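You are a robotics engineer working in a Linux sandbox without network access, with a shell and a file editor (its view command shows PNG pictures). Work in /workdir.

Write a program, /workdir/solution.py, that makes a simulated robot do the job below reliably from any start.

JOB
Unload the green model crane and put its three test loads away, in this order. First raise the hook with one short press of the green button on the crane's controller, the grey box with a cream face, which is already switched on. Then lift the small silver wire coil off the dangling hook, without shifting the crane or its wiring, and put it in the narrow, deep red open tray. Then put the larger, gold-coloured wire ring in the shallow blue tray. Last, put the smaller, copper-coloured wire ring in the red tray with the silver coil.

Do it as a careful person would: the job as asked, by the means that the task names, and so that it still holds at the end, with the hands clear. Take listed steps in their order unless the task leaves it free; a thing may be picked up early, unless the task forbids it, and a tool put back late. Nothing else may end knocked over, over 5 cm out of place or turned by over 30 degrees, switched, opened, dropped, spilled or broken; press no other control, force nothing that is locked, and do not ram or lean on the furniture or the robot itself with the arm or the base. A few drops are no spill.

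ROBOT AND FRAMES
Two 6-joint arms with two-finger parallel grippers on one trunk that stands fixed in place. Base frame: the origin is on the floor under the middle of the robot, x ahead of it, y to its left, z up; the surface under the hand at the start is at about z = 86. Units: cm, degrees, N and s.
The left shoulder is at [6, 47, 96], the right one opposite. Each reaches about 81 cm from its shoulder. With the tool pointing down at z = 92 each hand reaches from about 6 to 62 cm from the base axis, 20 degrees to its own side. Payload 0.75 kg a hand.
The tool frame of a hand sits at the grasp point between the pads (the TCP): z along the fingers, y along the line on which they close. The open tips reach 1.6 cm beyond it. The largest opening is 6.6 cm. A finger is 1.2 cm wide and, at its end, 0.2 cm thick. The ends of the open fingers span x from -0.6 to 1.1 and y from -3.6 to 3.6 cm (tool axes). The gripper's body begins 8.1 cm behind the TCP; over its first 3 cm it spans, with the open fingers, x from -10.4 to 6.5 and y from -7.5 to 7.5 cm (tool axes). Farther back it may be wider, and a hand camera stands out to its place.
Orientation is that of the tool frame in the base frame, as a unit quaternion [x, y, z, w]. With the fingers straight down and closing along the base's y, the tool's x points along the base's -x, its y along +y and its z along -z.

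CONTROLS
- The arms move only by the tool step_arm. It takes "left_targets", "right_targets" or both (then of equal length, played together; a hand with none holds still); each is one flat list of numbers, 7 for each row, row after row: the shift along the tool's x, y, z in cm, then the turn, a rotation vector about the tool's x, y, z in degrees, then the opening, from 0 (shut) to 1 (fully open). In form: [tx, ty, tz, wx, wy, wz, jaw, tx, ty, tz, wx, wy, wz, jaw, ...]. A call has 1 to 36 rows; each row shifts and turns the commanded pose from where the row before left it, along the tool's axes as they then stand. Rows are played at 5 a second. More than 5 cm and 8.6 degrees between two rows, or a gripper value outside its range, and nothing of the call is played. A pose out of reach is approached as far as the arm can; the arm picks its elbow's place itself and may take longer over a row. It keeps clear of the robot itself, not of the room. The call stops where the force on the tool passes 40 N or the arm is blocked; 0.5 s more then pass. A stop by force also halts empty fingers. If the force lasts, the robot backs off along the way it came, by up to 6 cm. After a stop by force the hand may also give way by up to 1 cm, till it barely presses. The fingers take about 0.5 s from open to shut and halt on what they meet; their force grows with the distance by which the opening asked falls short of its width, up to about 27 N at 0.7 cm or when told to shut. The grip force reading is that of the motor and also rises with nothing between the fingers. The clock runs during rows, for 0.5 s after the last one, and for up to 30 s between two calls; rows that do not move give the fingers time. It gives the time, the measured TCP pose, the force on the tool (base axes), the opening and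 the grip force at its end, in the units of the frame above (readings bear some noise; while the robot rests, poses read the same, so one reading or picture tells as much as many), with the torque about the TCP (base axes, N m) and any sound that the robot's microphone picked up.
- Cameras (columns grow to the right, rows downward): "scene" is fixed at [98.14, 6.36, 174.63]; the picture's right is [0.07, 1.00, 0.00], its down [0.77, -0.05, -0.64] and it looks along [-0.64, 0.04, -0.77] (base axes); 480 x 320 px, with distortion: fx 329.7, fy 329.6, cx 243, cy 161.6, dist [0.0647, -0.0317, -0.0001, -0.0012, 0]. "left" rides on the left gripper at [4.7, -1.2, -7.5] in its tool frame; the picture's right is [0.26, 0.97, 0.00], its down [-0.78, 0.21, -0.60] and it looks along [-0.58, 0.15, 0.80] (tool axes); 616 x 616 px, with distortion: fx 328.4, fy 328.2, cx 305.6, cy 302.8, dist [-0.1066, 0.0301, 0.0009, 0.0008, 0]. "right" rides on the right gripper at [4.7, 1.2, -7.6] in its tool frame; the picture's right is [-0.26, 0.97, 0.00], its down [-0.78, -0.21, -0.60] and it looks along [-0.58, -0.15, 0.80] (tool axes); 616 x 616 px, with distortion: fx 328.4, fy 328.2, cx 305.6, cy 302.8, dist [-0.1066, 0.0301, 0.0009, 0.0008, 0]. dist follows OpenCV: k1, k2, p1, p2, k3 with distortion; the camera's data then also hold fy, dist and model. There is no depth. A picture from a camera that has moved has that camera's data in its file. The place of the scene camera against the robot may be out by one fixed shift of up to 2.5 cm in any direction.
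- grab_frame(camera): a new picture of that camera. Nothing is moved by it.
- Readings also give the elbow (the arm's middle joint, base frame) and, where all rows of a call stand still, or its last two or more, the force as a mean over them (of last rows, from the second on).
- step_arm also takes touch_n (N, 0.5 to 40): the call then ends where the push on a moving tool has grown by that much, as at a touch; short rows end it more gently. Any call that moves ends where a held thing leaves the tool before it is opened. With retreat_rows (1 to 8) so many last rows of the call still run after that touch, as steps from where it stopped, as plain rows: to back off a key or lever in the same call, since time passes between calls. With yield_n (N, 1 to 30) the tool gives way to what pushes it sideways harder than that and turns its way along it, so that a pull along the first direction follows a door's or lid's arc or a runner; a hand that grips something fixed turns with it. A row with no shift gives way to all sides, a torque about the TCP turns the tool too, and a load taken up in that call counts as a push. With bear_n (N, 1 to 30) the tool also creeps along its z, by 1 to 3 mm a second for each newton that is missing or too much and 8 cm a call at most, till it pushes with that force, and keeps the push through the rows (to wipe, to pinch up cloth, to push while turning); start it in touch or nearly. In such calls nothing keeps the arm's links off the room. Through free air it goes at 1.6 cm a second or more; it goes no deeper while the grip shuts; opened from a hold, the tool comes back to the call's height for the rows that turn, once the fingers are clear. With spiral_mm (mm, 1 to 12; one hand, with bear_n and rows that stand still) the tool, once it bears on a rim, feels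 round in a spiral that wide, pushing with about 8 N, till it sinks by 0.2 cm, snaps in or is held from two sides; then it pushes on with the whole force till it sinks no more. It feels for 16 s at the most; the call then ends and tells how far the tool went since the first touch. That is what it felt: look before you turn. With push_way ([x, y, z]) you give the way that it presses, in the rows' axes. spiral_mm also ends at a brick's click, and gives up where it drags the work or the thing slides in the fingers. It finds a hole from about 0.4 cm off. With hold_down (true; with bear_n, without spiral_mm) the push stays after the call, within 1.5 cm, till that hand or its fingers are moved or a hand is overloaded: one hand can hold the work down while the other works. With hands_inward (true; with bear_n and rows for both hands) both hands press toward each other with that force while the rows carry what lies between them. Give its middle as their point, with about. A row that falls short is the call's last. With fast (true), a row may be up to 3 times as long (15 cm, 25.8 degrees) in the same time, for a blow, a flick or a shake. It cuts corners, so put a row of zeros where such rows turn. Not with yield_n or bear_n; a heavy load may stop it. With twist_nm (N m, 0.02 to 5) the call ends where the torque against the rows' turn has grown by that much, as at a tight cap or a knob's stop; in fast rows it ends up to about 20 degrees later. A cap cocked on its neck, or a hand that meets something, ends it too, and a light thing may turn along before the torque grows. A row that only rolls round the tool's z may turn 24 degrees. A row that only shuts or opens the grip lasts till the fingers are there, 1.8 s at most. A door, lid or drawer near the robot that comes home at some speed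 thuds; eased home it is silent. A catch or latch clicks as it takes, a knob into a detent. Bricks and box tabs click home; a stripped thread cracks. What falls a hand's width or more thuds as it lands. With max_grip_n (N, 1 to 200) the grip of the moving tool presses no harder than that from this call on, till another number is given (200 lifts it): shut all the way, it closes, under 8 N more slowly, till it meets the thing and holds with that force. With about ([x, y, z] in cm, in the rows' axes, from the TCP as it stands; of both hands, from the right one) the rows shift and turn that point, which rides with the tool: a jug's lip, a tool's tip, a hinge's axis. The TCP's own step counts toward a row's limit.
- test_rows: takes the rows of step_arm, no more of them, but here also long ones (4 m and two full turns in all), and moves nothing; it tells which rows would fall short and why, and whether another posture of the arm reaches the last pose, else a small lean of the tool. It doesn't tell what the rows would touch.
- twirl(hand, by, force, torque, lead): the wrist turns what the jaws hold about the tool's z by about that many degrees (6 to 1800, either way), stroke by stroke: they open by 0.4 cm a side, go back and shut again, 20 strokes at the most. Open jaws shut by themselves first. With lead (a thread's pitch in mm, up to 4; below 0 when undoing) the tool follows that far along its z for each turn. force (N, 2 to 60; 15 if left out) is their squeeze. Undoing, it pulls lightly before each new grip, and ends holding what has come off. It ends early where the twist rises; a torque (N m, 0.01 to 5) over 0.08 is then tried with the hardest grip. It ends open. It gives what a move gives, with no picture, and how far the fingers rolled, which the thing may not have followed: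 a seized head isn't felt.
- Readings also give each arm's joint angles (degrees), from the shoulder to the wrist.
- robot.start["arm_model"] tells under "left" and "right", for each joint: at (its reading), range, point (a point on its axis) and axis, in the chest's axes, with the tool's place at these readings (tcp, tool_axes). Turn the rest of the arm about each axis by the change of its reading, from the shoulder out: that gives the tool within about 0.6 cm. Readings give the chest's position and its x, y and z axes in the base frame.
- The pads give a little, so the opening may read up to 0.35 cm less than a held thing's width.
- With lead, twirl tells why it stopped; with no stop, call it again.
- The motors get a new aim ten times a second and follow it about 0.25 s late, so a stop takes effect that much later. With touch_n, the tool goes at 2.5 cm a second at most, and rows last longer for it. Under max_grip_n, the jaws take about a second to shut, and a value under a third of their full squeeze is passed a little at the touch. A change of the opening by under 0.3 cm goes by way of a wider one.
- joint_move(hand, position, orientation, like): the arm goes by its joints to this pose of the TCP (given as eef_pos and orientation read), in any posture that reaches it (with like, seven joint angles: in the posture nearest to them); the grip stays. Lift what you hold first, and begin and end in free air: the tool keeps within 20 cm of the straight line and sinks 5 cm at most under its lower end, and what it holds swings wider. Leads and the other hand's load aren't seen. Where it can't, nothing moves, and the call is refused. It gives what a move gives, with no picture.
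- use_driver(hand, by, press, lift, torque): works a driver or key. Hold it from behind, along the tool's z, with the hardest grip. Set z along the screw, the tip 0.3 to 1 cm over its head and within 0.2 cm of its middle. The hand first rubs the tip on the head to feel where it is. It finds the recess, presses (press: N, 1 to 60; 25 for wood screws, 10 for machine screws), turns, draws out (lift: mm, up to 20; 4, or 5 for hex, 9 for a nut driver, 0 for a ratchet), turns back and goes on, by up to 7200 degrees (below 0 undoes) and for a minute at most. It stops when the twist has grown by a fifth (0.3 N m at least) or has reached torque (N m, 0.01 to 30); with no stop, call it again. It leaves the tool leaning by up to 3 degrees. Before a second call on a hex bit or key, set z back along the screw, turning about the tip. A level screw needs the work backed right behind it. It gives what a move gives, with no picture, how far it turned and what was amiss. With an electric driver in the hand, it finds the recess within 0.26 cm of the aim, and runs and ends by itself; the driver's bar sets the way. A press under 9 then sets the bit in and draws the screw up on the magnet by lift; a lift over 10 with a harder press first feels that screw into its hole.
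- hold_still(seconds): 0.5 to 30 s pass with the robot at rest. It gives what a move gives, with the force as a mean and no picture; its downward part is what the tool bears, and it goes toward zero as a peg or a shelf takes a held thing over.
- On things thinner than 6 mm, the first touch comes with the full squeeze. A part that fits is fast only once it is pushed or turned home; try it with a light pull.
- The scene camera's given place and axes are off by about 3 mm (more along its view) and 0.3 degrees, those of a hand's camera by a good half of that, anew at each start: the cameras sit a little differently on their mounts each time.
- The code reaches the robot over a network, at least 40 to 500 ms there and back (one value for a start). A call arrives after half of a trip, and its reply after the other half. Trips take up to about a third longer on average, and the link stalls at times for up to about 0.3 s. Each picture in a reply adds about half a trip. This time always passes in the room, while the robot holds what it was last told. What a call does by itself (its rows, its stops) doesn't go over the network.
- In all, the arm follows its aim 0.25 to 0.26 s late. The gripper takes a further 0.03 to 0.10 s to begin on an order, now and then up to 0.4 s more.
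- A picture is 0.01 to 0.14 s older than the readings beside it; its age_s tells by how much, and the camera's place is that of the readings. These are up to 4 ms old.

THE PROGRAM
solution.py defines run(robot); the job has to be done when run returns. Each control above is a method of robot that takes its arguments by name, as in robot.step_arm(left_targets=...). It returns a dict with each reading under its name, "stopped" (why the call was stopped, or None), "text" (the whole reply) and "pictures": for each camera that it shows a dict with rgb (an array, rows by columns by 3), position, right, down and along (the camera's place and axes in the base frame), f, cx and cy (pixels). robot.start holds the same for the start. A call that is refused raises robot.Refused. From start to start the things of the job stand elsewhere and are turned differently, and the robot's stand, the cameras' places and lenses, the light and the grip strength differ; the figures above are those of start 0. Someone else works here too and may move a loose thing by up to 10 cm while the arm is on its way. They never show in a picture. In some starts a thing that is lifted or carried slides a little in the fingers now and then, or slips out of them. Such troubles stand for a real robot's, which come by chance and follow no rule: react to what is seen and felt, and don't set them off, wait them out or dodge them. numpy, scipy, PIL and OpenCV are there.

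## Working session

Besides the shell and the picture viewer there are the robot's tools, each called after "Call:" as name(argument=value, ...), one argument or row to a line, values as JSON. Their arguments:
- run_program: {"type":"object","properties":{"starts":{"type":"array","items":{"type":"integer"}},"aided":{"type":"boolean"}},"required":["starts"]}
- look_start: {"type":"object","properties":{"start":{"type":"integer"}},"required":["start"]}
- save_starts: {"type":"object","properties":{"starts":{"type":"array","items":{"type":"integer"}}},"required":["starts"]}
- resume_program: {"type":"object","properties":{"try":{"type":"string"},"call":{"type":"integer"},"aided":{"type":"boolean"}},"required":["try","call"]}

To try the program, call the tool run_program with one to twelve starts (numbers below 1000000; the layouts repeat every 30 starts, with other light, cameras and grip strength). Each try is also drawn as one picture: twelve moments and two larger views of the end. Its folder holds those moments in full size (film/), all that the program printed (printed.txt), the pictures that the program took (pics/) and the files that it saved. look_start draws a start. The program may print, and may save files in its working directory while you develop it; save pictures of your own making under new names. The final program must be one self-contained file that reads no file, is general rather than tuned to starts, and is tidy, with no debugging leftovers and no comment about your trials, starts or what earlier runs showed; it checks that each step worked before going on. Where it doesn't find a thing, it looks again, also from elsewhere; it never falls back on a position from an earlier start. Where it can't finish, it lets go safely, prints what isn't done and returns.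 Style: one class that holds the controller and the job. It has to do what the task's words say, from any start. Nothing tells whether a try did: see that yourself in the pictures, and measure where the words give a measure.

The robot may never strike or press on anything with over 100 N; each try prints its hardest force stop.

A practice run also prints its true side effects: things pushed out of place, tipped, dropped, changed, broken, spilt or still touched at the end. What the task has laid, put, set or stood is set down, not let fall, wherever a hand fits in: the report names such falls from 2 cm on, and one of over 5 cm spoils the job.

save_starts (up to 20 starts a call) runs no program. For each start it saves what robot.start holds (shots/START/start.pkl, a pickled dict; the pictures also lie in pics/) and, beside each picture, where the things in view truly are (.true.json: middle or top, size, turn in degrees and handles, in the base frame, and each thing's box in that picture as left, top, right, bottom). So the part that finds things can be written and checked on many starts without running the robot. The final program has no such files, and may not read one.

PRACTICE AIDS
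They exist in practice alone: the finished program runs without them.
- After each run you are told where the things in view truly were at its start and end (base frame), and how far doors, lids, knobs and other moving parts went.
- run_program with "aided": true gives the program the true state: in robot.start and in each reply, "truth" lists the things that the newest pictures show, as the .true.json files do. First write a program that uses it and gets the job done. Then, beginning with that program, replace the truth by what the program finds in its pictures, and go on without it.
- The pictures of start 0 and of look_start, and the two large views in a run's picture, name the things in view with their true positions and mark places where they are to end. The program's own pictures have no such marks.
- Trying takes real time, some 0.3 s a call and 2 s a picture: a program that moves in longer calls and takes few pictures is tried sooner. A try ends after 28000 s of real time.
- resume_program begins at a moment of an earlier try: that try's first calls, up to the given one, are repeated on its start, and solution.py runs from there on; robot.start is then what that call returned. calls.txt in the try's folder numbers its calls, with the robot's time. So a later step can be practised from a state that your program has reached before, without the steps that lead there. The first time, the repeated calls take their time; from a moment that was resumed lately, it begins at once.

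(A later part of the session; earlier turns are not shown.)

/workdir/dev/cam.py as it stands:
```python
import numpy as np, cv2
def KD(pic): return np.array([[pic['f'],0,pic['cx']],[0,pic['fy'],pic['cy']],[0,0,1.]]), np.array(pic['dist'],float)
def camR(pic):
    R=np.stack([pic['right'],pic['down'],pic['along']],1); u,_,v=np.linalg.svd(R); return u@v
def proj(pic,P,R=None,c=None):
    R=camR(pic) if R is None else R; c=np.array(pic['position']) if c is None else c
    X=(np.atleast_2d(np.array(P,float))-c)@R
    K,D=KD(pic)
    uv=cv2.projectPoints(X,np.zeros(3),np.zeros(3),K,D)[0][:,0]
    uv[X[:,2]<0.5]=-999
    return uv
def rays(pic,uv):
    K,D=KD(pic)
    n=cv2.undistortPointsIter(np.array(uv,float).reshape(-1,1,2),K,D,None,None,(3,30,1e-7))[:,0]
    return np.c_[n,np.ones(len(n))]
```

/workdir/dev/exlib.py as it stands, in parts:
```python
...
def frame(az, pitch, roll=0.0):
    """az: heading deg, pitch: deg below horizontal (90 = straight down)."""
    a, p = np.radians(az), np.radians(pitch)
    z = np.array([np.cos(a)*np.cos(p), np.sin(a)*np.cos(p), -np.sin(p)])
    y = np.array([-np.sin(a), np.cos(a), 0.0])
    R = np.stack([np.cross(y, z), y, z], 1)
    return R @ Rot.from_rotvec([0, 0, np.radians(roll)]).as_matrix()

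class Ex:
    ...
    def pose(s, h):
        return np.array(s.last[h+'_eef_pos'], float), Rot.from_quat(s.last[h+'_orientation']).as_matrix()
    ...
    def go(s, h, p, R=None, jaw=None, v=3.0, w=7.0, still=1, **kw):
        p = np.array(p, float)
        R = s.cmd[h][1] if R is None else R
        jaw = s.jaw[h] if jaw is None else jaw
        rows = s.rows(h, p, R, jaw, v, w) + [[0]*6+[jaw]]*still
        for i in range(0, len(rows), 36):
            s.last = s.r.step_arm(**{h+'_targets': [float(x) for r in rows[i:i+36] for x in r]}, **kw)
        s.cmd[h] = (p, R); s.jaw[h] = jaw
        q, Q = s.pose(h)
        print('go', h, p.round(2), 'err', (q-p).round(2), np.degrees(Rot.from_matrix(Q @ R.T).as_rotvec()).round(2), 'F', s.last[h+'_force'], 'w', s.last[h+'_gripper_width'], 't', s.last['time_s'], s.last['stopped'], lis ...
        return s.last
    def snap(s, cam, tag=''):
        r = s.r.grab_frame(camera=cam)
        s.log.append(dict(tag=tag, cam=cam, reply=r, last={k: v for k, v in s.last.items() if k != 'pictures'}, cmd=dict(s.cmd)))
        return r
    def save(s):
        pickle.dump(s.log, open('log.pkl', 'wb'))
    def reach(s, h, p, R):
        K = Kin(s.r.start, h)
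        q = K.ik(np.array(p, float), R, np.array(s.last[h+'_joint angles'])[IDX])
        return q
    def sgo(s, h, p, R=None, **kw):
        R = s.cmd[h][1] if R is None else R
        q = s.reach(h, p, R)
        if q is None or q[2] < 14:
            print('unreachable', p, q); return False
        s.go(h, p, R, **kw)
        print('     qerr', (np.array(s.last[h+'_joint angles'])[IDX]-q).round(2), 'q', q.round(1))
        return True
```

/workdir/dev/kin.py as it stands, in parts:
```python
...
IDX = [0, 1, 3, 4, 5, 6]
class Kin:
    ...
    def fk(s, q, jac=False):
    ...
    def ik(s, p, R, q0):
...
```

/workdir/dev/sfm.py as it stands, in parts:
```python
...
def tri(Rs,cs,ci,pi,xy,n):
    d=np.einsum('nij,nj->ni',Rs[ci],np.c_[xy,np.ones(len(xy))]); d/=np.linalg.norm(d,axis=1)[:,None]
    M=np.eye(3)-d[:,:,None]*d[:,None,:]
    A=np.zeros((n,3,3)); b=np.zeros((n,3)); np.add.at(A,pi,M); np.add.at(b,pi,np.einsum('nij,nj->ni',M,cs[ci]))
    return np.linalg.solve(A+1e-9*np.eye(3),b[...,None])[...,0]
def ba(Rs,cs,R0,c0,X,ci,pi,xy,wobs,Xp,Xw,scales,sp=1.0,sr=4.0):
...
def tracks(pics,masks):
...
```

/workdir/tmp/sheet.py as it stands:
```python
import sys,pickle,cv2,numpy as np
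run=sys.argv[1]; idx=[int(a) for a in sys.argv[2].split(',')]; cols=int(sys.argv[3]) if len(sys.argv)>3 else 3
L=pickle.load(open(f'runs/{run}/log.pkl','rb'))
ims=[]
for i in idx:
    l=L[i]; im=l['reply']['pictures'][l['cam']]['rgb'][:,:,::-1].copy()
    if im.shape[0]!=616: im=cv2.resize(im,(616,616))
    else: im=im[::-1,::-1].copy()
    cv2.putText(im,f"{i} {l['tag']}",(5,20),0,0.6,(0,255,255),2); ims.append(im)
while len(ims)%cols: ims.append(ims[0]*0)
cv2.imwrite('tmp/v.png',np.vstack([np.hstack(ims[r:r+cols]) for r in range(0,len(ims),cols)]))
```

```bash
cd /workdir; cat > tmp/f.py <<'E'
import sys; sys.path.insert(0,'dev')
from sfm import *
from kin import *
import time
run=sys.argv[1]
L=[l for l in pickle.load(open(f'runs/{run}/log.pkl','rb')) if l['cam']=='right']
pics=[l['reply']['pictures']['right'] for l in L]
G=np.array([cv2.cvtColor(p['rgb'],cv2.COLOR_RGB2GRAY) for p in pics])
fing=np.percentile(G,90,axis=0)<95
mask=(~cv2.dilate(fing.astype(np.uint8),np.ones((13,13))).astype(bool)).astype(np.uint8)*255
t=time.time()
ci,pi,xy,n=tracks(pics,[mask]*len(pics))
R0=np.array([camR(p) for p in pics]);c0=np.array([p['position'] for p in pics])
X=tri(R0,c0,ci,pi,xy,n)
z=np.einsum('nji,nj->ni',R0[ci],X[pi]-c0[ci])[:,2]
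bad=np.zeros(n,bool);bad[pi[(z<4)|(z>200)]]=True
k=~bad[pi];ci,pi,xy=ci[k],pi[k],xy[k]
Rs,cs,X,r,_=ba(R0,c0,R0,c0,X,ci,pi,xy,np.ones(len(ci)),X,np.zeros((n,3)),[30,20,10,10,5,5,3,2,2,1,1,1,1,1,1])
print(n,len(ci),np.median(r),(r<1).mean(),np.bincount(ci[r<1]),time.time()-t)
# anchors
T={}
for l in L:
    for t in l['reply']['truth']: T[t['name']]=np.array(t['centre'])
anch={'brass':(T['brass wire coil']+[0.25,0,-0.05],1.3),'copper':(T['copper wire coil']+[0.25,0,-0.05],1.1),'green':(T['hook up button']+[0,0,0.1],0.6),'block':(T['solder coil']+[0,0,2.6],0.4)}
A=[]
for a,(name,(P,rad)) in enumerate(anch.items()):
    for i,p in enumerate(pics):
        uv=proj(p,P,Rs[i],cs[i])[0]; d=np.linalg.norm(P-cs[i])
        if not(30<uv[0]<586 and 30<uv[1]<586): continue
        h=cv2.cvtColor(p['rgb'],cv2.COLOR_RGB2HSV)
        if name in('brass','copper'): m=(h[...,1]>75)&(h[...,0]<35)&(h[...,2]>40)
        else: m=(h[...,1]>90)&(h[...,0]>50)&(h[...,0]<90)&(h[...,2]>35)
        m=cv2.morphologyEx(m.astype(np.uint8),cv2.MORPH_CLOSE,np.ones((3,3)))
        if name=='block': m=cv2.morphologyEx(m,cv2.MORPH_OPEN,np.ones((4,4)),anchor=(1,1)) if False else cv2.morphologyEx(m,cv2.MORPH_OPEN,np.ones((5,5)))
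        nn,lab,st,cen=cv2.connectedComponentsWithStats(m)
        best=None
        for j in range(1,nn):
            s=max(st[j,2],st[j,3])/(2*rad*328/d); e=np.linalg.norm(cen[j]-uv)
            if 0.7<s<1.7 and e<328*2/d and (best is None or e<best[0]): best=(e,j)
        if best is None: continue
        ys,xs=np.nonzero(lab==best[1])
        if (mask[ys,xs]==0).any(): continue
        c=cen[best[1]]
        if name in('brass','copper'):
            f=cv2.drawContours(np.zeros_like(m),[cv2.convexHull(np.c_[xs,ys])],0,1,-1); ys,xs=np.nonzero(f); c=[xs.mean(),ys.mean()]
        A.append((i,n+a,*rays(p,[c])[0,:2]))
A=np.array(A);ci2=np.r_[ci,A[:,0].astype(int)];pi2=np.r_[pi,A[:,1].astype(int)];xy2=np.r_[xy,A[:,2:]]
Xp=np.vstack([X]+[v[0] for v in anch.values()]);Xw=np.zeros_like(Xp);Xw[n:]=1/0.03**2
w=np.r_[np.ones(len(ci)),np.ones(len(A))*0.3]
Rs,cs,X,r,_=ba(Rs,cs,R0,c0,Xp,ci2,pi2,xy2,w,Xp,Xw,[30,20,10,10,5,5,3,2,2,1,1,1,1,1,1,1,1],sp=3,sr=10)
print(np.median(r),np.bincount(A[:,1].astype(int)-n),np.median(r[len(ci):]),(X[n:]-Xp[n:]).round(2).tolist())
out=[]
for i,l in enumerate(L):
    r_=l['last'];p=np.array(r_['right_eef_pos']);Rm=Rot.from_quat(r_['right_orientation']).as_matrix()
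    dR=Rs[i]@R0[i].T; pt=cs[i]+dR@(p-c0[i])
    rv=np.degrees(Rot.from_matrix(dR).as_rotvec())
    out.append((np.array(r_['right_joint angles'])[IDX],p,Rm,pt,dR@Rm))
    if len(sys.argv)>2: print(i,out[-1][0],'dp',(pt-p).round(2),'dR',rv.round(1),'tool',(Rm.T@rv).round(1))
pickle.dump((out,Rs,cs,X),open(f'runs/{run}/ba.pkl','wb'))
E
python3 tmp/f.py 006_start1 v; python3 tmp/f.py 006_start31 v; python3 tmp/f.py 006_start10
```

```text
1183 5233 0.4136109228182283 0.802981081597554 [ 97 136 144 156 188 226 207 201 133 133 138 149  79 110 105  59 139 135
 130 146 177 145  83 136 233 231 227 159] 80.89685034751892
0.4131960123014166 [15 15 11  9] 0.3831154867638735 [[-0.03, -0.01, -0.02], [0.04, -0.02, 0.03], [0.02, -0.0, 0.01], [-0.03, 0.03, -0.02]]
0 [59.7  8.2 74.2 -0.1 98.2 59.6] dp [-0.5  -0.66 -0.55] dR [-1.2  1.4 -1.2] tool [1.2 1.4 1.2]
1 [48.1  8.2 82.2  0.1 89.  48.2] dp [-0.46 -0.59 -0.4 ] dR [-0.5  1.4 -1.5] tool [0.5 1.4 1.5]
2 [48.   8.2 82.6  0.2 88.6 28.1] dp [-0.44 -0.59 -0.32] dR [-0.6  1.6 -1.5] tool [0.  1.7 1.5]
3 [48.   8.2 82.7  0.2 88.6  3. ] dp [-0.39 -0.57 -0.27] dR [-0.7  1.7 -1.4] tool [-0.7  1.7  1.5]
4 [ 48.5  -3.1 100.8  -1.5  63.6   4.1] dp [-0.24 -0.65 -0.61] dR [-0.6  1.8 -1.7] tool [-0.3  1.7  1.9]
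5 [48.2  2.3 98.9 -0.6 68.6  3.5] dp [-0.2  -0.65 -0.46] dR [-0.6  1.8 -1.8] tool [-0.4  1.7  2. ]
6 [47.9 11.5 92.8 -0.5 66.1  3.2] dp [-0.01 -0.72 -0.33] dR [-0.6  1.8 -1.9] tool [-0.5  1.7  2. ]
7 [47.9 11.5 88.2 -0.5 71.2  3.1] dp [-0.11 -0.67 -0.35] dR [-0.6  1.8 -1.8] tool [-0.6  1.7  1.9]
8 [49.6 13.8 90.3 -1.7 55.6  5.2] dp [ 0.14 -0.79 -0.5 ] dR [-0.7  1.7 -1.9] tool [-0.1  1.7  2. ]
9 [47.5 12.9 99.1 -3.3 59.2 18.5] dp [ 0.1  -0.79 -0.38] dR [-0.6  1.6 -2.3] tool [0.1 1.7 2.3]
10 [38.5 16.6 90.6  0.3 72.3  8.4] dp [-0.06 -0.57 -0.04] dR [-0.2  1.6 -2.1] tool [-0.6  1.5  2.1]
11 [38.5 17.1 89.9  0.3 72.8 38. ] dp [-0.11 -0.59  0.09] dR [-0.1  1.8 -2. ] tool [0.1 1.8 2. ]
12 [38.5 17.1 89.9  0.4 72.8 63. ] dp [-0.12 -0.61  0.21] dR [-0.   1.9 -2. ] tool [0.8 1.7 2. ]
13 [38.4 18.8 92.4  0.5 68.1 28.4] dp [ 0.   -0.69  0.14] dR [-0.2  1.9 -2.1] tool [-0.1  1.9  2.1]
14 [ 38.4  18.8  90.    0.4  72.7 -21.5] dp [-0.02 -0.58  0.01] dR [-0.2  1.7 -2.1] tool [-1.4  1.   2.1]
15 [ 38.4  18.7  89.9   0.4  72.7 -51.3] dp [ 0.01 -0.54 -0.04] dR [-0.4  1.6 -2.1] tool [-1.6  0.3  2.1]
16 [ 37.4  14.6  94.5   9.5  54.5 -26.8] dp [ 0.1  -0.56 -0.17] dR [ 0.1  1.9 -1.6] tool [-1.1  0.9  2.1]
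17 [ 42.2   5.9 106.8  -6.7  34.3  11.7] dp [ 0.26 -0.87 -0.57] dR [-0.2  1.7 -2.4] tool [0.7 1.5 2.4]
18 [ 48.   11.2 102.3 -43.   34.3  62.6] dp [ 0.67 -1.38 -0.44] dR [-0.4  0.8 -3.7] tool [2.8 0.9 2.4]
19 [ 32.4  10.4 103.7  40.2  30.6 -56.2] dp [ 0.16 -0.3   0.01] dR [ 1.1  1.7 -0.6] tool [-1.  -0.1  1.8]
20 [ 24.8  26.2  73.8  40.5  43.4 -56. ] dp [ 0.11 -0.39  0.44] dR [1.2 1.3 0.2] tool [-1.3 -0.4  1.2]
21 [36.8 26.2 78.6 -2.8 27.2  3.9] dp [ 0.41 -0.93 -0.34] dR [ 0.2  1.7 -1.7] tool [0.5 1.3 2. ]
22 [ 46.5  28.6  77.1 -49.   34.1  63.1] dp [ 0.79 -1.49 -0.33] dR [-0.   0.6 -3.6] tool [2.9 0.6 2.2]
23 [37.3 26.6 83.9 -6.1 16.6  7.5] dp [ 0.6  -1.04 -0.38] dR [ 0.1  1.7 -1.9] tool [0.9 1.3 2. ]
24 [ 28.4  29.3  72.4  35.   36.9 -46.7] dp [ 0.21 -0.46  0.27] dR [ 1.   1.5 -0.1] tool [-1.1  0.   1.4]
25 [ 29.3  34.5  67.1  34.   36.7 -45.2] dp [ 0.28 -0.54  0.27] dR [ 0.9  1.5 -0.1] tool [-1.1  0.1  1.4]
26 [ 28.4  31.7  71.7  35.1  36.9 -46.8] dp [ 0.26 -0.5   0.27] dR [ 1.   1.5 -0.2] tool [-1.1  0.   1.5]
27 [ 26.9  29.2  83.9  65.5  27.3 -77.8] dp [ 0.44 -0.33  0.57] dR [2.  0.8 0.2] tool [-1.2 -1.2  1.4]
1230 5657 0.40241958188888227 0.8094396323139473 [ 77 151 172 200 210 253 237 235 148 123 158 161  72  92 101  46 162 172
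 124 140 186 171  80 158 274 246 266 164] 78.74545478820801
0.4023862274614516 [14 15 11 10] 0.42542652814059245 [[-0.03, -0.02, -0.02], [0.05, -0.02, 0.03], [0.02, -0.0, 0.01], [-0.04, 0.04, -0.02]]
0 [ 50.3   9.3  68.6   0.  102.7  50.2] dp [-0.39 -0.48 -0.72] dR [-0.5  0.8 -1.1] tool [0.5 0.8 1.1]
1 [48.2  9.3 82.4  0.  89.1 48.1] dp [-0.03 -0.43 -0.33] dR [-0.6  1.5 -1.5] tool [0.6 1.5 1.5]
2 [48.1  9.3 82.5 -0.1 88.9 28.1] dp [-0.12 -0.31 -0.46] dR [-0.5  1.4 -1.6] tool [0.  1.5 1.5]
3 [48.1  9.3 82.5 -0.1 88.9  3.1] dp [-0.19 -0.2  -0.42] dR [-0.4  1.5 -1.5] tool [-0.8  1.4  1.5]
4 [ 48.6  -3.1 100.5  -1.4  63.9   4.1] dp [-0.09 -0.18 -0.58] dR [-0.3  1.6 -1.7] tool [-0.3  1.4  1.9]
5 [48.5  2.  99.3 -0.8 68.3  3.6] dp [-0.01 -0.2  -0.55] dR [-0.4  1.5 -1.9] tool [-0.4  1.4  2. ]
6 [48.1 11.3 92.8 -0.8 66.1  3.3] dp [ 0.13 -0.31 -0.45] dR [-0.4  1.5 -2. ] tool [-0.4  1.4  2.1]
7 [48.1 11.2 88.6 -0.8 71.   3.2] dp [ 0.05 -0.26 -0.43] dR [-0.4  1.6 -1.8] tool [-0.6  1.4  1.9]
8 [49.7 13.5 90.8 -1.9 55.2  5.7] dp [ 0.31 -0.36 -0.5 ] dR [-0.4  1.6 -1.9] tool [-0.1  1.4  2.1]
9 [47.4 12.6 99.4 -3.4 59.3 18.4] dp [ 0.34 -0.44 -0.52] dR [-0.5  1.3 -2.4] tool [0.1 1.4 2.4]
10 [38.4 17.1 90.   0.  72.7  8.2] dp [ 0.14 -0.31 -0.18] dR [ 0.   1.4 -2.1] tool [-0.7  1.2  2.1]
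11 [38.4 17.3 89.6  0.  73.1 38. ] dp [ 0.19 -0.43 -0.14] dR [-0.1  1.3 -2.1] tool [0.1 1.3 2.1]
12 [38.4 17.3 89.6  0.2 73.1 62.9] dp [ 0.15 -0.57 -0.22] dR [-0.3  1.2 -2.2] tool [0.8 1.  2.2]
13 [38.4 19.2 92.2  0.2 68.  28.3] dp [ 0.32 -0.45 -0.03] dR [-0.2  1.6 -2.3] tool [-0.1  1.6  2.3]
14 [ 38.4  19.1  89.7   0.1  72.9 -21.5] dp [ 0.04 -0.17 -0.26] dR [ 0.   1.5 -2.2] tool [-1.4  0.7  2.2]
15 [ 38.4  18.8  89.7   0.1  72.9 -51.4] dp [-0.11 -0.18 -0.05] dR [-0.2  2.  -2.1] tool [-2.   0.1  2.1]
16 [ 37.3  14.5  94.2   9.5  54.5 -27. ] dp [ 0.15 -0.09 -0.22] dR [ 0.4  1.7 -1.7] tool [-1.   0.5  2.1]
17 [ 42.2   5.8 106.7  -6.8  34.4  11.7] dp [ 0.49 -0.5  -0.51] dR [-0.   1.4 -2.4] tool [0.6 1.1 2.4]
18 [ 47.8  11.1 102.1 -42.4  34.2  61.7] dp [ 0.94 -1.2  -0.3 ] dR [-0.3  0.3 -3.6] tool [2.7 0.4 2.4]
19 [ 32.5  10.3 103.6  39.8  30.6 -56. ] dp [0.23 0.16 0.11] dR [ 1.4  1.4 -0.6] tool [-0.9 -0.5  1.8]
20 [ 24.9  26.3  73.   39.6  43.9 -55.3] dp [0.14 0.05 0.62] dR [1.5 1.2 0.2] tool [-1.3 -0.7  1.3]
21 [36.8 26.2 79.1 -2.8 26.7  3.7] dp [ 0.7  -0.6  -0.15] dR [ 0.4  1.5 -1.8] tool [0.5 1.  2.1]
22 [ 46.5  28.4  77.6 -50.   33.9  64.3] dp [ 1.11 -1.31 -0.12] dR [ 0.1  0.3 -3.6] tool [2.9 0.2 2.2]
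23 [37.4 26.5 83.9 -6.5 17.   7.6] dp [ 0.84 -0.69 -0.17] dR [ 0.4  1.5 -2. ] tool [0.9 1.  2.1]
24 [ 28.4  29.3  72.   34.5  37.2 -46.4] dp [ 0.31 -0.03  0.43] dR [ 1.3  1.4 -0.1] tool [-1.1 -0.3  1.5]
25 [ 29.2  34.4  67.   33.7  36.9 -45.2] dp [ 0.41 -0.07  0.48] dR [ 1.3  1.4 -0.1] tool [-1.1 -0.2  1.5]
26 [ 28.4  31.7  71.4  34.6  37.1 -46.5] dp [ 0.39 -0.06  0.44] dR [ 1.4  1.4 -0.2] tool [-1.1 -0.3  1.6]
27 [ 26.7  29.1  83.8  65.   27.7 -77.4] dp [0.56 0.11 0.81] dR [2.3 0.7 0.3] tool [-1.3 -1.5  1.4]
1106 4942 0.40737619809303216 0.8039255362201538 [ 78 109 141 151 170 221 195 199 116 125 134 123  56  83 101  48 110 146
 134 148 176 155  66 159 245 233 211 140] 72.05544924736023
0.39927929319890293 [14 14 11 14] 0.3243907698444059 [[-0.03, -0.01, -0.02], [0.05, -0.02, 0.04], [0.01, -0.0, 0.01], [-0.03, 0.03, -0.02]]
```

```bash
cd /workdir; cat > tmp/g.py <<'E'
import sys; sys.path.insert(0,'dev')
from kin import *
import pickle
np.set_printoptions(suppress=True,linewidth=160)
for run,st in (('006_start1',1),('006_start31',1),('006_start10',10)):
    s=pickle.load(open(f'shots/{st}/start.pkl','rb'));K=Kin(s,'right')
    out=pickle.load(open(f'runs/{run}/ba.pkl','rb'))[0]
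    E=[];JJ=[];TT=[];GG=[]
    for q,p,Rm,pt,Rt in out:
        _,_,J=K.fk(q,True)
        e=np.r_[pt-p,np.degrees(Rot.from_matrix(Rt@Rm.T).as_rotvec())]
        E.append(e);JJ.append(J)
        T=np.zeros((6,6));T[:3,:3]=Rm;T[3:,3:]=Rm;TT.append(T)
        # gravity moment of a mass near the hand about each joint
        c=p-12*Rm[:,2]
        Jc=J[:3]+np.cross(J[3:].T*np.pi/180,c-p).T
        GG.append(J*(-Jc[2])[None,:])
    E=np.array(E);JJ=np.array(JJ);TT=np.array(TT);GG=np.array(GG)
    w=np.r_[[1/0.05]*3,[1/0.15]*3]
    B=np.tile(np.eye(6)[None],(len(E),1,1))
    for name,A in (('joint',JJ),('joint+tool',np.concatenate([JJ,TT[:,:,:3]],2)),('joint+tool6',np.concatenate([JJ,TT[:,:,:5]],2)),('joint+tool+grav',np.concatenate([JJ,TT[:,:,:3],GG[:,:,1:]],2)),('joint+tool+base',np.concatenate([JJ,TT[:,:,:3],B[:,:,:5]],2)),('all',np.concatenate([JJ,TT[:,:,:5],GG[:,:,1:],B[:,:,:5]],2))):
        M=(A*w[None,:,None]).reshape(-1,A.shape[2]);b=(E*w).ravel()
        x=np.linalg.solve(M.T@M+0.2*np.eye(M.shape[1]),M.T@b)
        res=E-A@x
        print(run,name,x.round(2),'rms',res.std(0).round(2))
E
python3 tmp/g.py
```

```text
006_start1 joint [-1.04  0.12 -0.26  1.19  1.76  0.37] rms [0.18 0.11 0.3  0.23 0.19 0.33]
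006_start1 joint+tool [-1.12 -0.44 -0.2   1.18  2.06  0.33  0.05  0.04  0.53] rms [0.15 0.11 0.21 0.22 0.16 0.25]
006_start1 joint+tool6 [-1.11 -0.37 -0.22  1.41  2.13  0.22  0.01 -0.01  0.49  0.35 -0.16] rms [0.15 0.1  0.2  0.19 0.17 0.31]
006_start1 joint+tool+grav [-1.03  2.08 -3.1   1.1   2.21  0.46  0.2  -0.04  0.5  -2.81  4.54 -0.27  0.48  0.04] rms [0.12 0.1  0.15 0.16 0.19 0.2 ]
006_start1 joint+tool+base [-0.92 -1.38 -0.16  2.27  2.54  0.43  0.06 -0.04  0.06  0.51 -0.01 -1.19 -1.29 -0.54] rms [0.08 0.11 0.14 0.13 0.2  0.11]
006_start1 all [-0.84  1.36 -2.8   2.19  2.49  0.54  0.08 -0.07  0.25 -0.12  0.01 -2.02  3.63 -1.53 -0.71  0.01  0.23 -0.31 -0.46 -1.06 -0.89] rms [0.08 0.08 0.13 0.09 0.21 0.09]
006_start31 joint [-0.85  0.64 -1.03  1.11  1.74  0.63] rms [0.19 0.22 0.42 0.3  0.25 0.33]
006_start31 joint+tool [-1.05 -0.52 -0.25  1.14  1.96  0.46 -0.25  0.16  0.79] rms [0.14 0.14 0.19 0.3  0.21 0.27]
006_start31 joint+tool6 [-1.06 -0.37 -0.29  1.42  2.17  0.32 -0.34  0.1   0.69  0.34 -0.48] rms [0.15 0.11 0.19 0.2  0.21 0.3 ]
006_start31 joint+tool+grav [-0.97  1.79 -2.61  1.06  2.04  0.57 -0.09  0.08  0.74 -2.54  3.58 -3.27  1.59  0.04] rms [0.12 0.12 0.14 0.2  0.24 0.25]
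006_start31 joint+tool+base [-0.87 -1.37 -0.17  2.35  2.59  0.53 -0.31  0.04  0.26  0.51  0.01 -1.15 -1.14 -0.86] rms [0.07 0.11 0.12 0.17 0.23 0.1 ]
006_start31 all [-0.89  0.71 -1.86  2.26  2.53  0.57 -0.27  0.01  0.38 -0.24 -0.37 -1.53  2.13 -2.62 -0.39  0.01  0.25 -0.15 -0.63 -1.27 -0.86] rms [0.09 0.08 0.11 0.08 0.19 0.05]
006_start10 joint [-0.83 -0.06  0.11  2.62  0.32 -1.86] rms [0.25 0.19 0.31 0.24 0.34 0.55]
006_start10 joint+tool [-1.21 -1.02  0.09  2.58  0.94 -2.08  0.1   0.26  0.94] rms [0.14 0.14 0.1  0.2  0.21 0.35]
006_start10 joint+tool6 [-1.2  -0.85  0.05  2.84  1.13 -2.23  0.02  0.19  0.84  0.4  -0.41] rms [0.13 0.1  0.1  0.24 0.2  0.36]
006_start10 joint+tool+grav [-1.16  0.23 -1.45  2.55  0.94 -2.    0.19  0.22  0.94 -1.54  2.5   1.56  2.71 -0.05] rms [0.1  0.14 0.09 0.21 0.22 0.29]
006_start10 joint+tool+base [-1.13 -0.98 -1.04  3.44  1.82 -2.03 -0.01  0.06  0.46 -0.12 -0.16 -1.09 -0.98 -0.54] rms [0.05 0.06 0.06 0.08 0.12 0.06]
006_start10 all [-1.12  0.03 -1.97  3.39  1.8  -1.99 -0.    0.05  0.53 -0.05  0.07 -0.74  1.24 -1.3  -0.38 -0.   -0.26 -0.25 -0.84 -0.85 -0.73] rms [0.06 0.05 0.05 0.06 0.12 0.07]
```

```bash
cd /workdir; sed -i "s/        print('go', h/        if 0: print('go', h/; s/        print('     qerr'/        if 0: print('     qerr'/" dev/exlib.py; cat > dev/ex4.py <<'E'
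def run(robot):
    e = Ex(robot)
    h = 'right'
    K = Kin(robot.start, h)
    rec = []
    e.sgo(h, [36, -22, 96], frame(10, 90))
    for j in (1, 0.75, 0.5, 0.3, 0.15, 0.0, 1):
        e.go(h, e.cmd[h][0], jaw=j, still=3); e.snap(h, f'jaw {j}')
    # look at the right hand with the left camera
    e.sgo('left', [30, 8, 104], frame(-80, 40))
    for az, j in ((0, 0.4), (45, 0.4), (90, 0.4)):
        e.sgo(h, [32, -8, 100], frame(az, 90), jaw=j, still=3); e.snap('left', f'az {az}')
    e.sgo('left', [30, 35, 108], frame(-20, 80))
    R = frame(55, 38); P = np.array([56., -15, 99])
    e.sgo(h, P+[0, 0, 3], R); e.sgo(h, P, R)
    q0 = e.reach(h, P, R)
    def step(q):
        p, R = K.fk(q); e.go(h, p, R, still=0)
        qm = K.ik(*e.pose(h), q)
        rec.append((q.copy(), qm, e.last[h+'_force'], e.last['time_s']))
    q = q0.copy()
    amp = np.array([0.06, 0.2, 0.13, 0.2, 0.1, 0.15])
    for s, n in ((1, 12), (-1, 22), (1, 22)):
        for i in range(n):
            q = q + s*amp; step(q)
    pickle.dump(rec, open('rec.pkl', 'wb'))
    e.save()
E
cat dev/kin.py dev/exlib.py dev/ex4.py > solution.py
```

```text
(no output)
```

Call:
run_program(
  starts=[1],
)

```text
start 1: the program ran to its end; ended at 83 s after 81 calls; force stops 0; side effects: none; picture: runs/007_start1/film.png
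truly, at the start (base frame, cm): hook up button middle [54.2, 15.0, 90.3], slid to -0.0 (shut 0.0, open 0.3); solder coil middle [62.3, -5.5, 91.7], turned -118.0 degrees; small red tray middle [35.0, -11.0, 87.0], turned -133.0 degrees; brass wire coil middle [42.7, -22.0, 86.2], turned -90.0 degrees; blue load tray middle [32.1, -2.8, 86.4], turned 163.0 degrees; copper wire coil middle [47.7, -12.0, 86.2], turned -90.0 degrees; blue shop towel middle [37.3, 61.3, 86.1]; crane controller plug middle [55.3, 69.0, 90.3], turned -90.0 degrees; crane controller cord middle [51.7, 50.1, 87.0]; hoist line middle [62.3, -5.5, 96.3], slid to 0.0 (shut -4.4, open 6.9); soldering iron rest middle [67.1, 54.0, 88.3], turned -90.0 degrees; crane hook middle [62.3, -5.5, 93.7], turned to -0.0 degrees (shut -100.0, open 100.0); connector box middle [60.2, -5.9, 88.0], turned -85.0 degrees; soldering iron middle [67.6, 54.0, 89.7], turned 180.0 degrees; control cable middle [56.7, 2.3, 86.3]; solder reel middle [73.0, 66.0, 87.4], turned -90.0 degrees
truly, at the end (base frame, cm): hook up button middle [54.2, 15.0, 90.3], slid to -0.0 (shut 0.0, open 0.3); solder coil middle [62.3, -5.5, 91.7], turned -118.0 degrees; small red tray middle [35.0, -11.0, 87.0], turned -133.0 degrees; brass wire coil middle [42.7, -22.0, 86.2], turned -90.0 degrees; blue load tray middle [32.1, -2.8, 86.4], turned 163.0 degrees; copper wire coil middle [47.7, -12.0, 86.2], turned -90.0 degrees; hoist line middle [62.3, -5.5, 96.3], slid to 0.0 (shut -4.4, open 6.9); hoist line middle [62.3, -5.5, 97.7], slid to 0.0 (shut -3.0, open 4.6); hoist line middle [62.3, -5.5, 99.1], slid to 0.0 (shut -1.5, open 2.4); crane hook middle [62.3, -5.5, 93.7], turned to -0.0 degrees (shut -100.0, open 100.0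); hoist line middle [62.3, -5.5, 100.5], turned to -0.0 degrees (shut -80.0, open 80.0); crane boom middle [67.0, -10.4, 95.2], turned to -0.0 degrees (shut 0.0, open 360.0); steel rule middle [62.3, -16.7, 86.0], turned -77.0 degrees; connector box middle [60.2, -5.9, 88.0], turned -85.0 degrees; model crane middle [66.4, -12.0, 89.8], turned -90.0 degrees; winch drum middle [66.0, -11.6, 88.0], turned to 0.0 degrees (shut -587.0, open 928.0)
truly, parts that move: hook up button slides from 0 (shut) to 3 (open) mm: -0 at the start, -0 to -0 on the way, -0 at the end; hoist line slides from -44 (shut) to 69 (open) mm: 0 at the start, 0 to 0 on the way, 0 at the end; crane hook turns from -100 (shut) to 100 (open) degrees: -0 at the start, -0 to -0 on the way, -0 at the end; winch drum turns from -587 (shut) to 928 (open) degrees: 0 at the start, 0 to 0 on the way, 0 at the end; crane boom turns from 0 (shut) to 360 (open) degrees: -0 at the start, -0 to -0 on the way, -0 at the end; hoist line slides from -30 (shut) to 46 (open) mm: 0 at the start, 0 to 0 on the way, 0 at the end; slewing gear turns from 0 (shut) to 360 (open) degrees: -0 at the start, -0 to -0 on the way, -0 at the end; hook down button slides from 0 (shut) to 3 (open) mm: -0 at the start, -0 to -0 on the way, -0 at the end
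```

```bash
cd /workdir; python3 - <<'E'
import pickle,numpy as np
np.set_printoptions(suppress=True,linewidth=160)
rec=pickle.load(open('runs/007_start1/rec.pkl','rb'))
q0=rec[0][0]
for i,(q,qm,F,t) in enumerate(rec):
    if i%2==1: print(i,(q-q0).round(2)[:3],'meas',(qm-q0).round(2),'lag',(qm-q).round(2))
E
python3 tmp/sheet.py 007_start1 0,2,4,7,8,9
```

```text
1 [0.06 0.2  0.13] meas [-0.1  -0.15 -0.21  0.29  0.29  0.07] lag [-0.16 -0.35 -0.34  0.09  0.19 -0.08]
3 [0.18 0.6  0.39] meas [0.   0.03 0.3  0.85 0.45 0.46] lag [-0.18 -0.57 -0.09  0.25  0.15  0.01]
5 [0.3  1.   0.65] meas [0.13 0.34 0.58 1.43 0.49 0.66] lag [-0.17 -0.66 -0.07  0.43 -0.01 -0.09]
7 [0.42 1.4  0.91] meas [0.27 0.72 0.87 1.61 0.82 0.92] lag [-0.15 -0.68 -0.04  0.21  0.12 -0.13]
9 [0.54 1.8  1.17] meas [0.24 1.16 1.05 2.54 1.12 0.91] lag [-0.3  -0.64 -0.12  0.74  0.22 -0.44]
11 [0.66 2.2  1.43] meas [0.42 1.56 1.32 2.44 1.12 1.55] lag [-0.24 -0.64 -0.11  0.24  0.02 -0.1 ]
13 [0.54 1.8  1.17] meas [0.43 1.52 1.41 2.02 1.37 1.34] lag [-0.11 -0.28  0.24  0.22  0.47 -0.01]
15 [0.42 1.4  0.91] meas [0.37 1.57 1.18 1.54 1.41 1.31] lag [-0.05  0.17  0.27  0.14  0.71  0.26]
17 [0.3  1.   0.65] meas [0.2  1.56 1.14 1.88 0.92 0.29] lag [-0.1   0.56  0.49  0.88  0.42 -0.46]
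19 [0.18 0.6  0.39] meas [0.16 1.56 0.92 0.73 0.82 0.5 ] lag [-0.02  0.96  0.53  0.13  0.52  0.05]
21 [0.06 0.2  0.13] meas [ 0.07  1.53  0.69  0.94  0.47 -0.22] lag [ 0.01  1.33  0.56  0.74  0.37 -0.37]
23 [-0.06 -0.2  -0.13] meas [-0.3   1.44  0.42  0.88  0.6  -0.87] lag [-0.24  1.64  0.55  1.08  0.7  -0.72]
25 [-0.18 -0.6  -0.39] meas [-0.3   1.2   0.17  0.2   0.29 -0.89] lag [-0.12  1.8   0.56  0.8   0.59 -0.44]
27 [-0.3  -1.   -0.65] meas [-0.35  0.82 -0.25 -0.95  0.08 -0.43] lag [-0.05  1.82  0.4   0.05  0.58  0.32]
29 [-0.42 -1.4  -0.91] meas [-0.57  0.38 -0.38 -0.81  0.12 -1.34] lag [-0.15  1.78  0.53  0.59  0.82 -0.29]
31 [-0.54 -1.8  -1.17] meas [-0.63 -0.01 -0.64 -1.39 -0.25 -1.38] lag [-0.09  1.79  0.53  0.41  0.65 -0.03]
33 [-0.66 -2.2  -1.43] meas [-0.81 -0.43 -1.07 -1.55 -0.77 -1.83] lag [-0.15  1.77  0.36  0.65  0.33 -0.18]
35 [-0.54 -1.8  -1.17] meas [-0.77 -0.49 -1.04 -1.31 -0.7  -1.8 ] lag [-0.23  1.31  0.13  0.49  0.2  -0.45]
37 [-0.42 -1.4  -0.91] meas [-0.85 -0.45 -1.2  -1.11 -0.02 -1.25] lag [-0.43  0.95 -0.29  0.29  0.68 -0.2 ]
39 [-0.3  -1.   -0.65] meas [-0.59 -0.48 -0.89 -1.12 -0.22 -0.39] lag [-0.29  0.52 -0.24 -0.12  0.28  0.36]
41 [-0.18 -0.6  -0.39] meas [-0.44 -0.5  -0.4  -0.2  -0.27 -0.76] lag [-0.26  0.1  -0.01  0.4   0.03 -0.31]
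43 [-0.06 -0.2  -0.13] meas [-0.27 -0.47 -0.42 -0.42  0.08  0.12] lag [-0.21 -0.27 -0.29 -0.22  0.18  0.27]
45 [0.06 0.2  0.13] meas [-0.25 -0.42  0.36  1.2   0.14 -0.66] lag [-0.31 -0.62  0.23  1.    0.04 -0.81]
47 [0.18 0.6  0.39] meas [-0.04  0.05  0.46  0.41  0.45  1.04] lag [-0.22 -0.55  0.07 -0.19  0.15  0.59]
49 [0.3  1.   0.65] meas [-0.01  0.5   0.53  1.54  0.99  0.22] lag [-0.31 -0.5  -0.12  0.54  0.49 -0.53]
51 [0.42 1.4  0.91] meas [0.12 0.73 0.89 1.77 1.   0.84] lag [-0.3  -0.67 -0.02  0.37  0.3  -0.21]
53 [0.54 1.8  1.17] meas [0.27 1.2  1.1  2.31 1.21 1.18] lag [-0.27 -0.6  -0.07  0.51  0.31 -0.17]
55 [0.66 2.2  1.43] meas [0.39 1.41 1.55 2.67 1.34 1.14] lag [-0.27 -0.79  0.12  0.47  0.24 -0.51]
```

View /workdir/tmp/v.png

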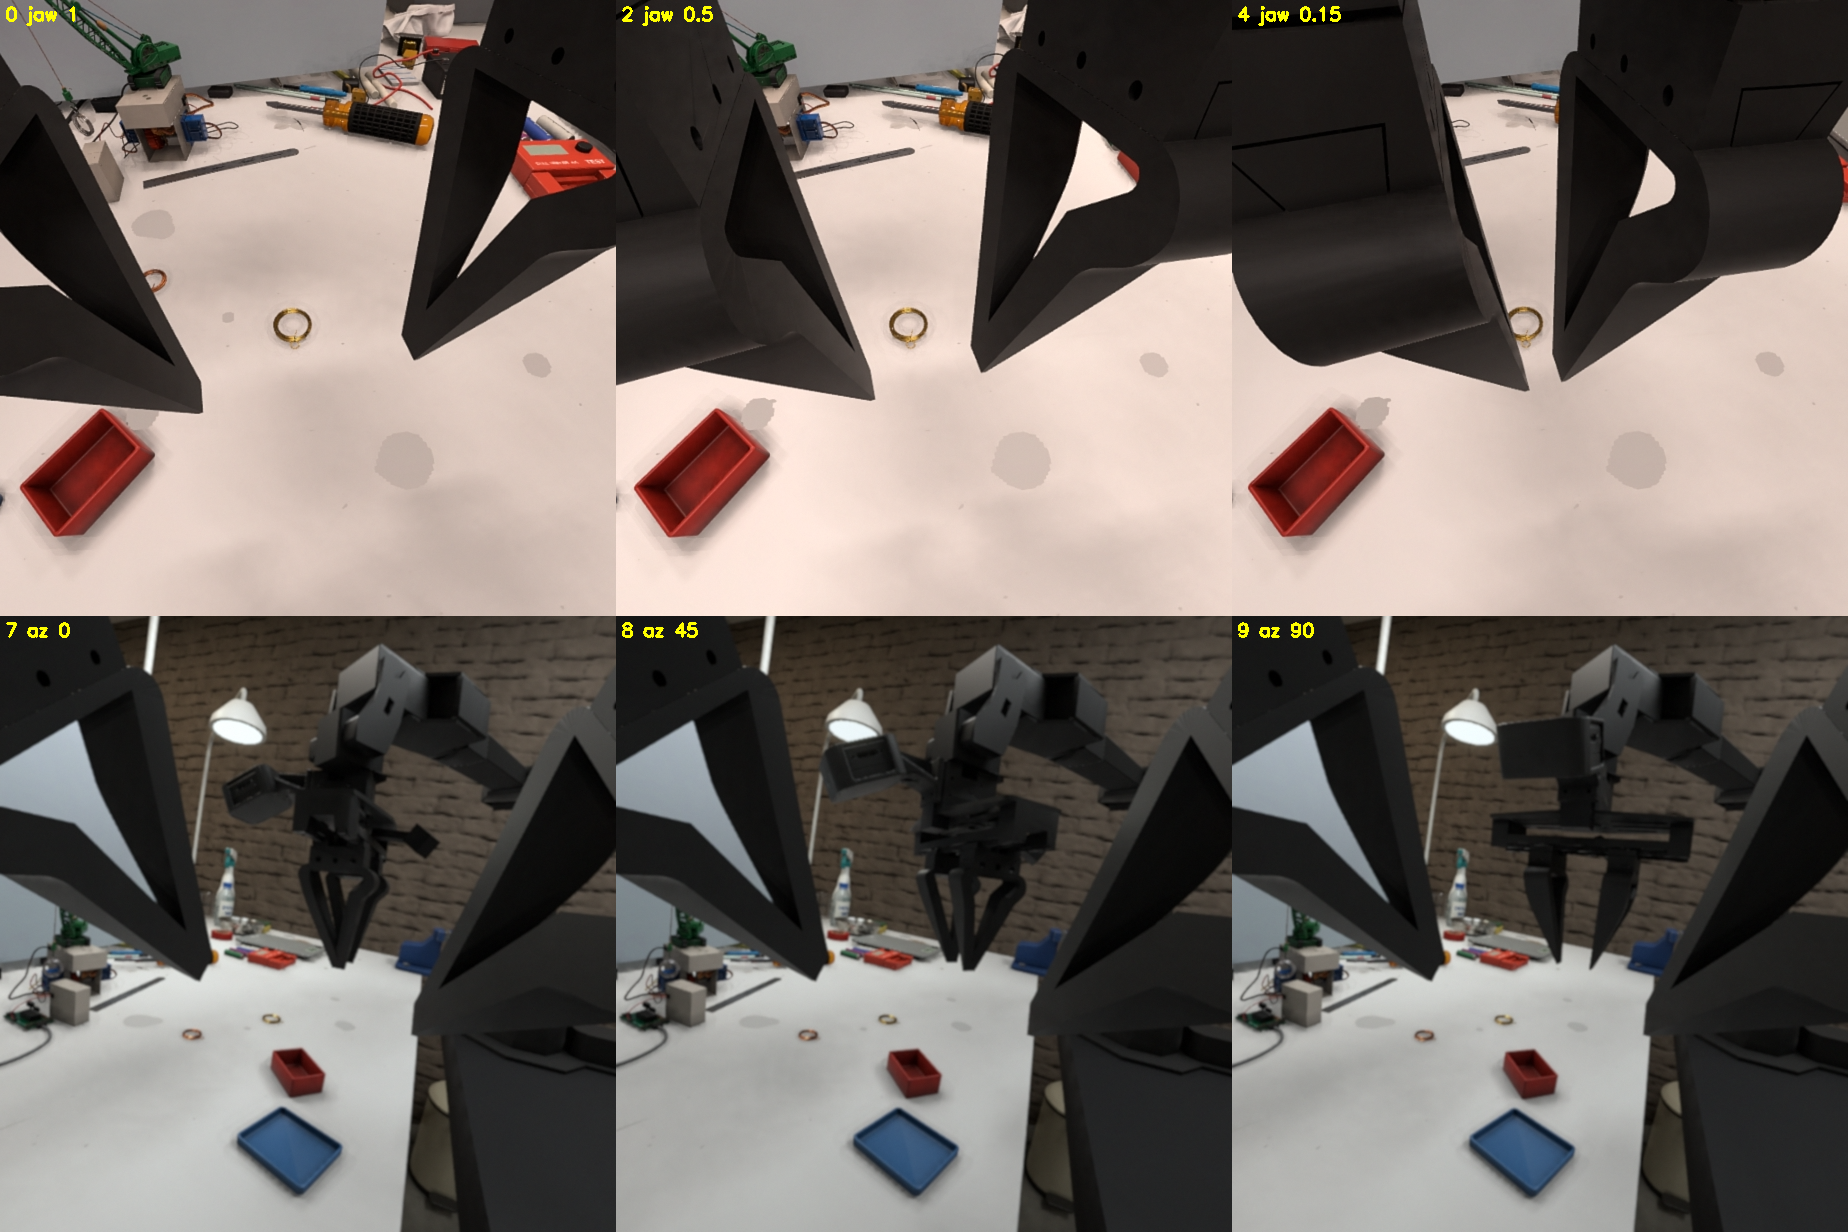

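```bash
cd /workdir; python3 - <<'E'
import pickle,numpy as np,sys
sys.path.insert(0,'dev')
from kin import *
np.set_printoptions(suppress=True,linewidth=160)
K=Kin(pickle.load(open('shots/1/start.pkl','rb')),'right')
rec=pickle.load(open('runs/007_start1/rec.pkl','rb'))
for i,(q,qm,F,t) in enumerate(rec):
    if i<12 or 22<i<34:
        p,R=K.fk(q);pm,Rm=K.fk(qm)
        print(i,(pm-p).round(2),np.degrees(Rot.from_matrix(R.T@Rm).as_rotvec()).round(2),(qm-q).round(2),F,t)
L=pickle.load(open('runs/007_start1/log.pkl','rb'))
for l in L[:7]: print(l['tag'],l['last']['right_gripper_width'],l['last']['right_eef_pos'],l['last']['right_joint angles'],l['last']['time_s'])
E
```

```text
0 [ 0.09 -0.01  0.7 ] [ 0.01 -0.87 -0.3 ] [-0.18 -0.45 -0.21  0.78  0.17 -0.8 ] [3.1, 0.0, 6.6] 35.9
1 [ 0.14 -0.06  0.6 ] [ 0.14 -0.56 -0.18] [-0.16 -0.35 -0.34  0.09  0.19 -0.08] [-4.0, -1.8, 2.9] 36.7
2 [ 0.2  -0.05  0.7 ] [ 0.18 -0.49 -0.13] [-0.15 -0.32 -0.63 -0.38  0.35  0.47] [-5.2, -2.7, 2.9] 37.5
3 [ 0.06 -0.1   0.66] [ 0.13 -0.63  0.07] [-0.18 -0.57 -0.09  0.25  0.15  0.01] [-2.3, -2.0, 3.6] 38.4
4 [ 0.03 -0.05  0.81] [ 0.15 -0.83  0.06] [-0.12 -0.73 -0.03  0.41  0.06 -0.06] [1.9, -0.2, 6.3] 39.2
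5 [ 0.1  -0.08  0.78] [ 0.23 -0.85  0.08] [-0.17 -0.66 -0.07  0.43 -0.01 -0.09] [2.2, 0.7, 4.7] 40.0
6 [ 0.09 -0.14  0.8 ] [ 0.24 -0.89 -0.04] [-0.22 -0.75  0.06  0.57 -0.03 -0.38] [2.1, -0.1, 4.8] 40.9
7 [ 0.05 -0.09  0.74] [ 0.15 -0.68 -0.16] [-0.15 -0.68 -0.04  0.21  0.12 -0.13] [-2.6, -0.5, 2.5] 41.7
8 [ 0.06 -0.01  0.74] [-0.15 -0.9  -0.2 ] [-0.2  -0.56 -0.12  0.89  0.29 -0.8 ] [0.6, -0.5, 4.7] 42.5
9 [ 0.14 -0.11  0.81] [ 0.04 -0.94  0.05] [-0.3  -0.64 -0.12  0.74  0.22 -0.44] [2.2, -0.4, 4.6] 43.3
10 [ 0.18 -0.11  0.74] [ 0.12 -0.8  -0.04] [-0.26 -0.52 -0.25  0.41  0.19 -0.23] [0.0, -0.8, 4.5] 44.2
11 [ 0.17 -0.15  0.76] [ 0.29 -0.78 -0.06] [-0.24 -0.64 -0.11  0.24  0.02 -0.1 ] [2.4, 0.9, 4.8] 45.0
23 [-0.24 -0.07 -2.02] [-1.36  1.68  1.24] [-0.24  1.64  0.55  1.08  0.7  -0.72] [-2.7, 1.4, -6.8] 55.2
24 [-0.26 -0.05 -2.18] [-1.33  1.97  0.92] [-0.15  1.74  0.53  0.59  0.66 -0.58] [-0.9, 1.8, -8.3] 56.2
25 [-0.25 -0.01 -2.23] [-1.36  1.92  1.26] [-0.12  1.8   0.56  0.8   0.59 -0.44] [4.5, 2.8, -7.0] 57.0
26 [-0.21 -0.03 -2.17] [-1.03  1.91  1.19] [-0.05  1.68  0.65  0.44  0.24 -0.12] [1.9, 1.0, -7.1] 57.9
27 [-0.2  -0.01 -2.23] [-1.21  2.15  1.25] [-0.05  1.82  0.4   0.05  0.58  0.32] [-0.5, 1.3, -9.1] 58.8
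28 [-0.17 -0.08 -2.09] [-1.25  2.    1.25] [-0.19  1.69  0.4   0.25  0.72  0.11] [6.2, 3.3, -6.8] 59.6
29 [-0.26 -0.01 -2.26] [-1.54  2.06  1.2 ] [-0.15  1.78  0.53  0.59  0.82 -0.29] [0.5, 0.8, -7.2] 60.4
30 [-0.18  0.03 -2.3 ] [-1.35  2.1   1.2 ] [-0.07  1.89  0.41  0.3   0.62  0.01] [1.9, 0.2, -7.1] 61.2
31 [-0.22  0.01 -2.28] [-1.42  2.08  1.26] [-0.09  1.79  0.53  0.41  0.65 -0.03] [2.7, 1.4, -6.5] 62.1
32 [-0.1   0.05 -2.25] [-1.4   2.04  1.16] [-0.1   1.96  0.21  0.26  0.72  0.06] [-0.2, 0.8, -8.3] 62.9
33 [-0.01 -0.01 -2.07] [-1.08  1.67  1.27] [-0.15  1.77  0.36  0.65  0.33 -0.18] [5.4, 2.9, -7.1] 63.8
jaw 1 6.61 [36.16, -21.82, 96.62] [39.8, 8.3, 0.0, 97.6, 0.2, 73.5, 29.7] 3.7
jaw 0.75 5.0 [36.17, -21.82, 96.56] [39.8, 8.4, 0.0, 97.7, 0.2, 73.4, 29.7] 5.5
jaw 0.5 3.31 [36.18, -21.82, 96.51] [39.8, 8.4, 0.0, 97.7, 0.2, 73.2, 29.7] 7.4
jaw 0.3 1.98 [36.17, -21.84, 96.46] [39.7, 8.4, 0.0, 97.8, 0.2, 73.2, 29.7] 9.2
jaw 0.15 1.02 [36.17, -21.86, 96.42] [39.7, 8.4, 0.0, 97.8, 0.2, 73.2, 29.6] 11.1
jaw 0.0 0.0 [36.15, -21.89, 96.39] [39.7, 8.5, 0.0, 97.9, 0.2, 73.2, 29.6] 12.7
jaw 1 6.61 [36.15, -21.9, 96.36] [39.7, 8.5, 0.0, 97.9, 0.2, 73.2, 29.6] 14.7
```

```bash
cd /workdir; python3 - <<'E'
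import pickle,numpy as np,sys,cv2
sys.path.insert(0,'dev')
from cam import *
from scipy.spatial.transform import Rotation as Rot
L=pickle.load(open('runs/007_start1/log.pkl','rb'))
ims=[]
for i in (7,9):
    im=L[i]['reply']['pictures']['left']['rgb'][::-1,::-1,::-1]
    im=(255*(im/255.)**0.6).astype(np.uint8)
    ims.append(cv2.resize(im[130:370,230:470],None,fx=3,fy=3,interpolation=cv2.INTER_CUBIC))
top=np.hstack(ims)
row=[]
for h in ('right','left'):
  r=[]
  for st in (0,1,10,20):
    s=pickle.load(open(f'shots/{st}/start.pkl','rb'));pic=s['pictures'][h]
    p=np.array(s[h+'_eef_pos']);R=Rot.from_quat(s[h+'_orientation']).as_matrix()
    for sy in (1,-1):
        P=[p+R@np.array([x,sy*y,1.6]) for x in(-0.6,0.6) for y in (3.3,3.5)]+[p+R@np.array([0.6,sy*3.3,0.6])]
        uv=proj(pic,P); c=np.round(uv.mean(0)).astype(int)
        im=(255*(pic['rgb'][c[1]-30:c[1]+30,c[0]-30:c[0]+30,::-1]/255.)**0.6).astype(np.uint8)
        im=cv2.resize(im,None,fx=3,fy=3,interpolation=cv2.INTER_CUBIC)
        for u in uv: cv2.circle(im,tuple(np.round((u-c+30.5)*3).astype(int)),2,(255,0,255),-1)
        r.append(im[::-1,::-1])
  row.append(np.hstack(r))
cv2.imwrite('tmp/v.png',np.vstack([top]+row))
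E
```

```text
(no output)
```

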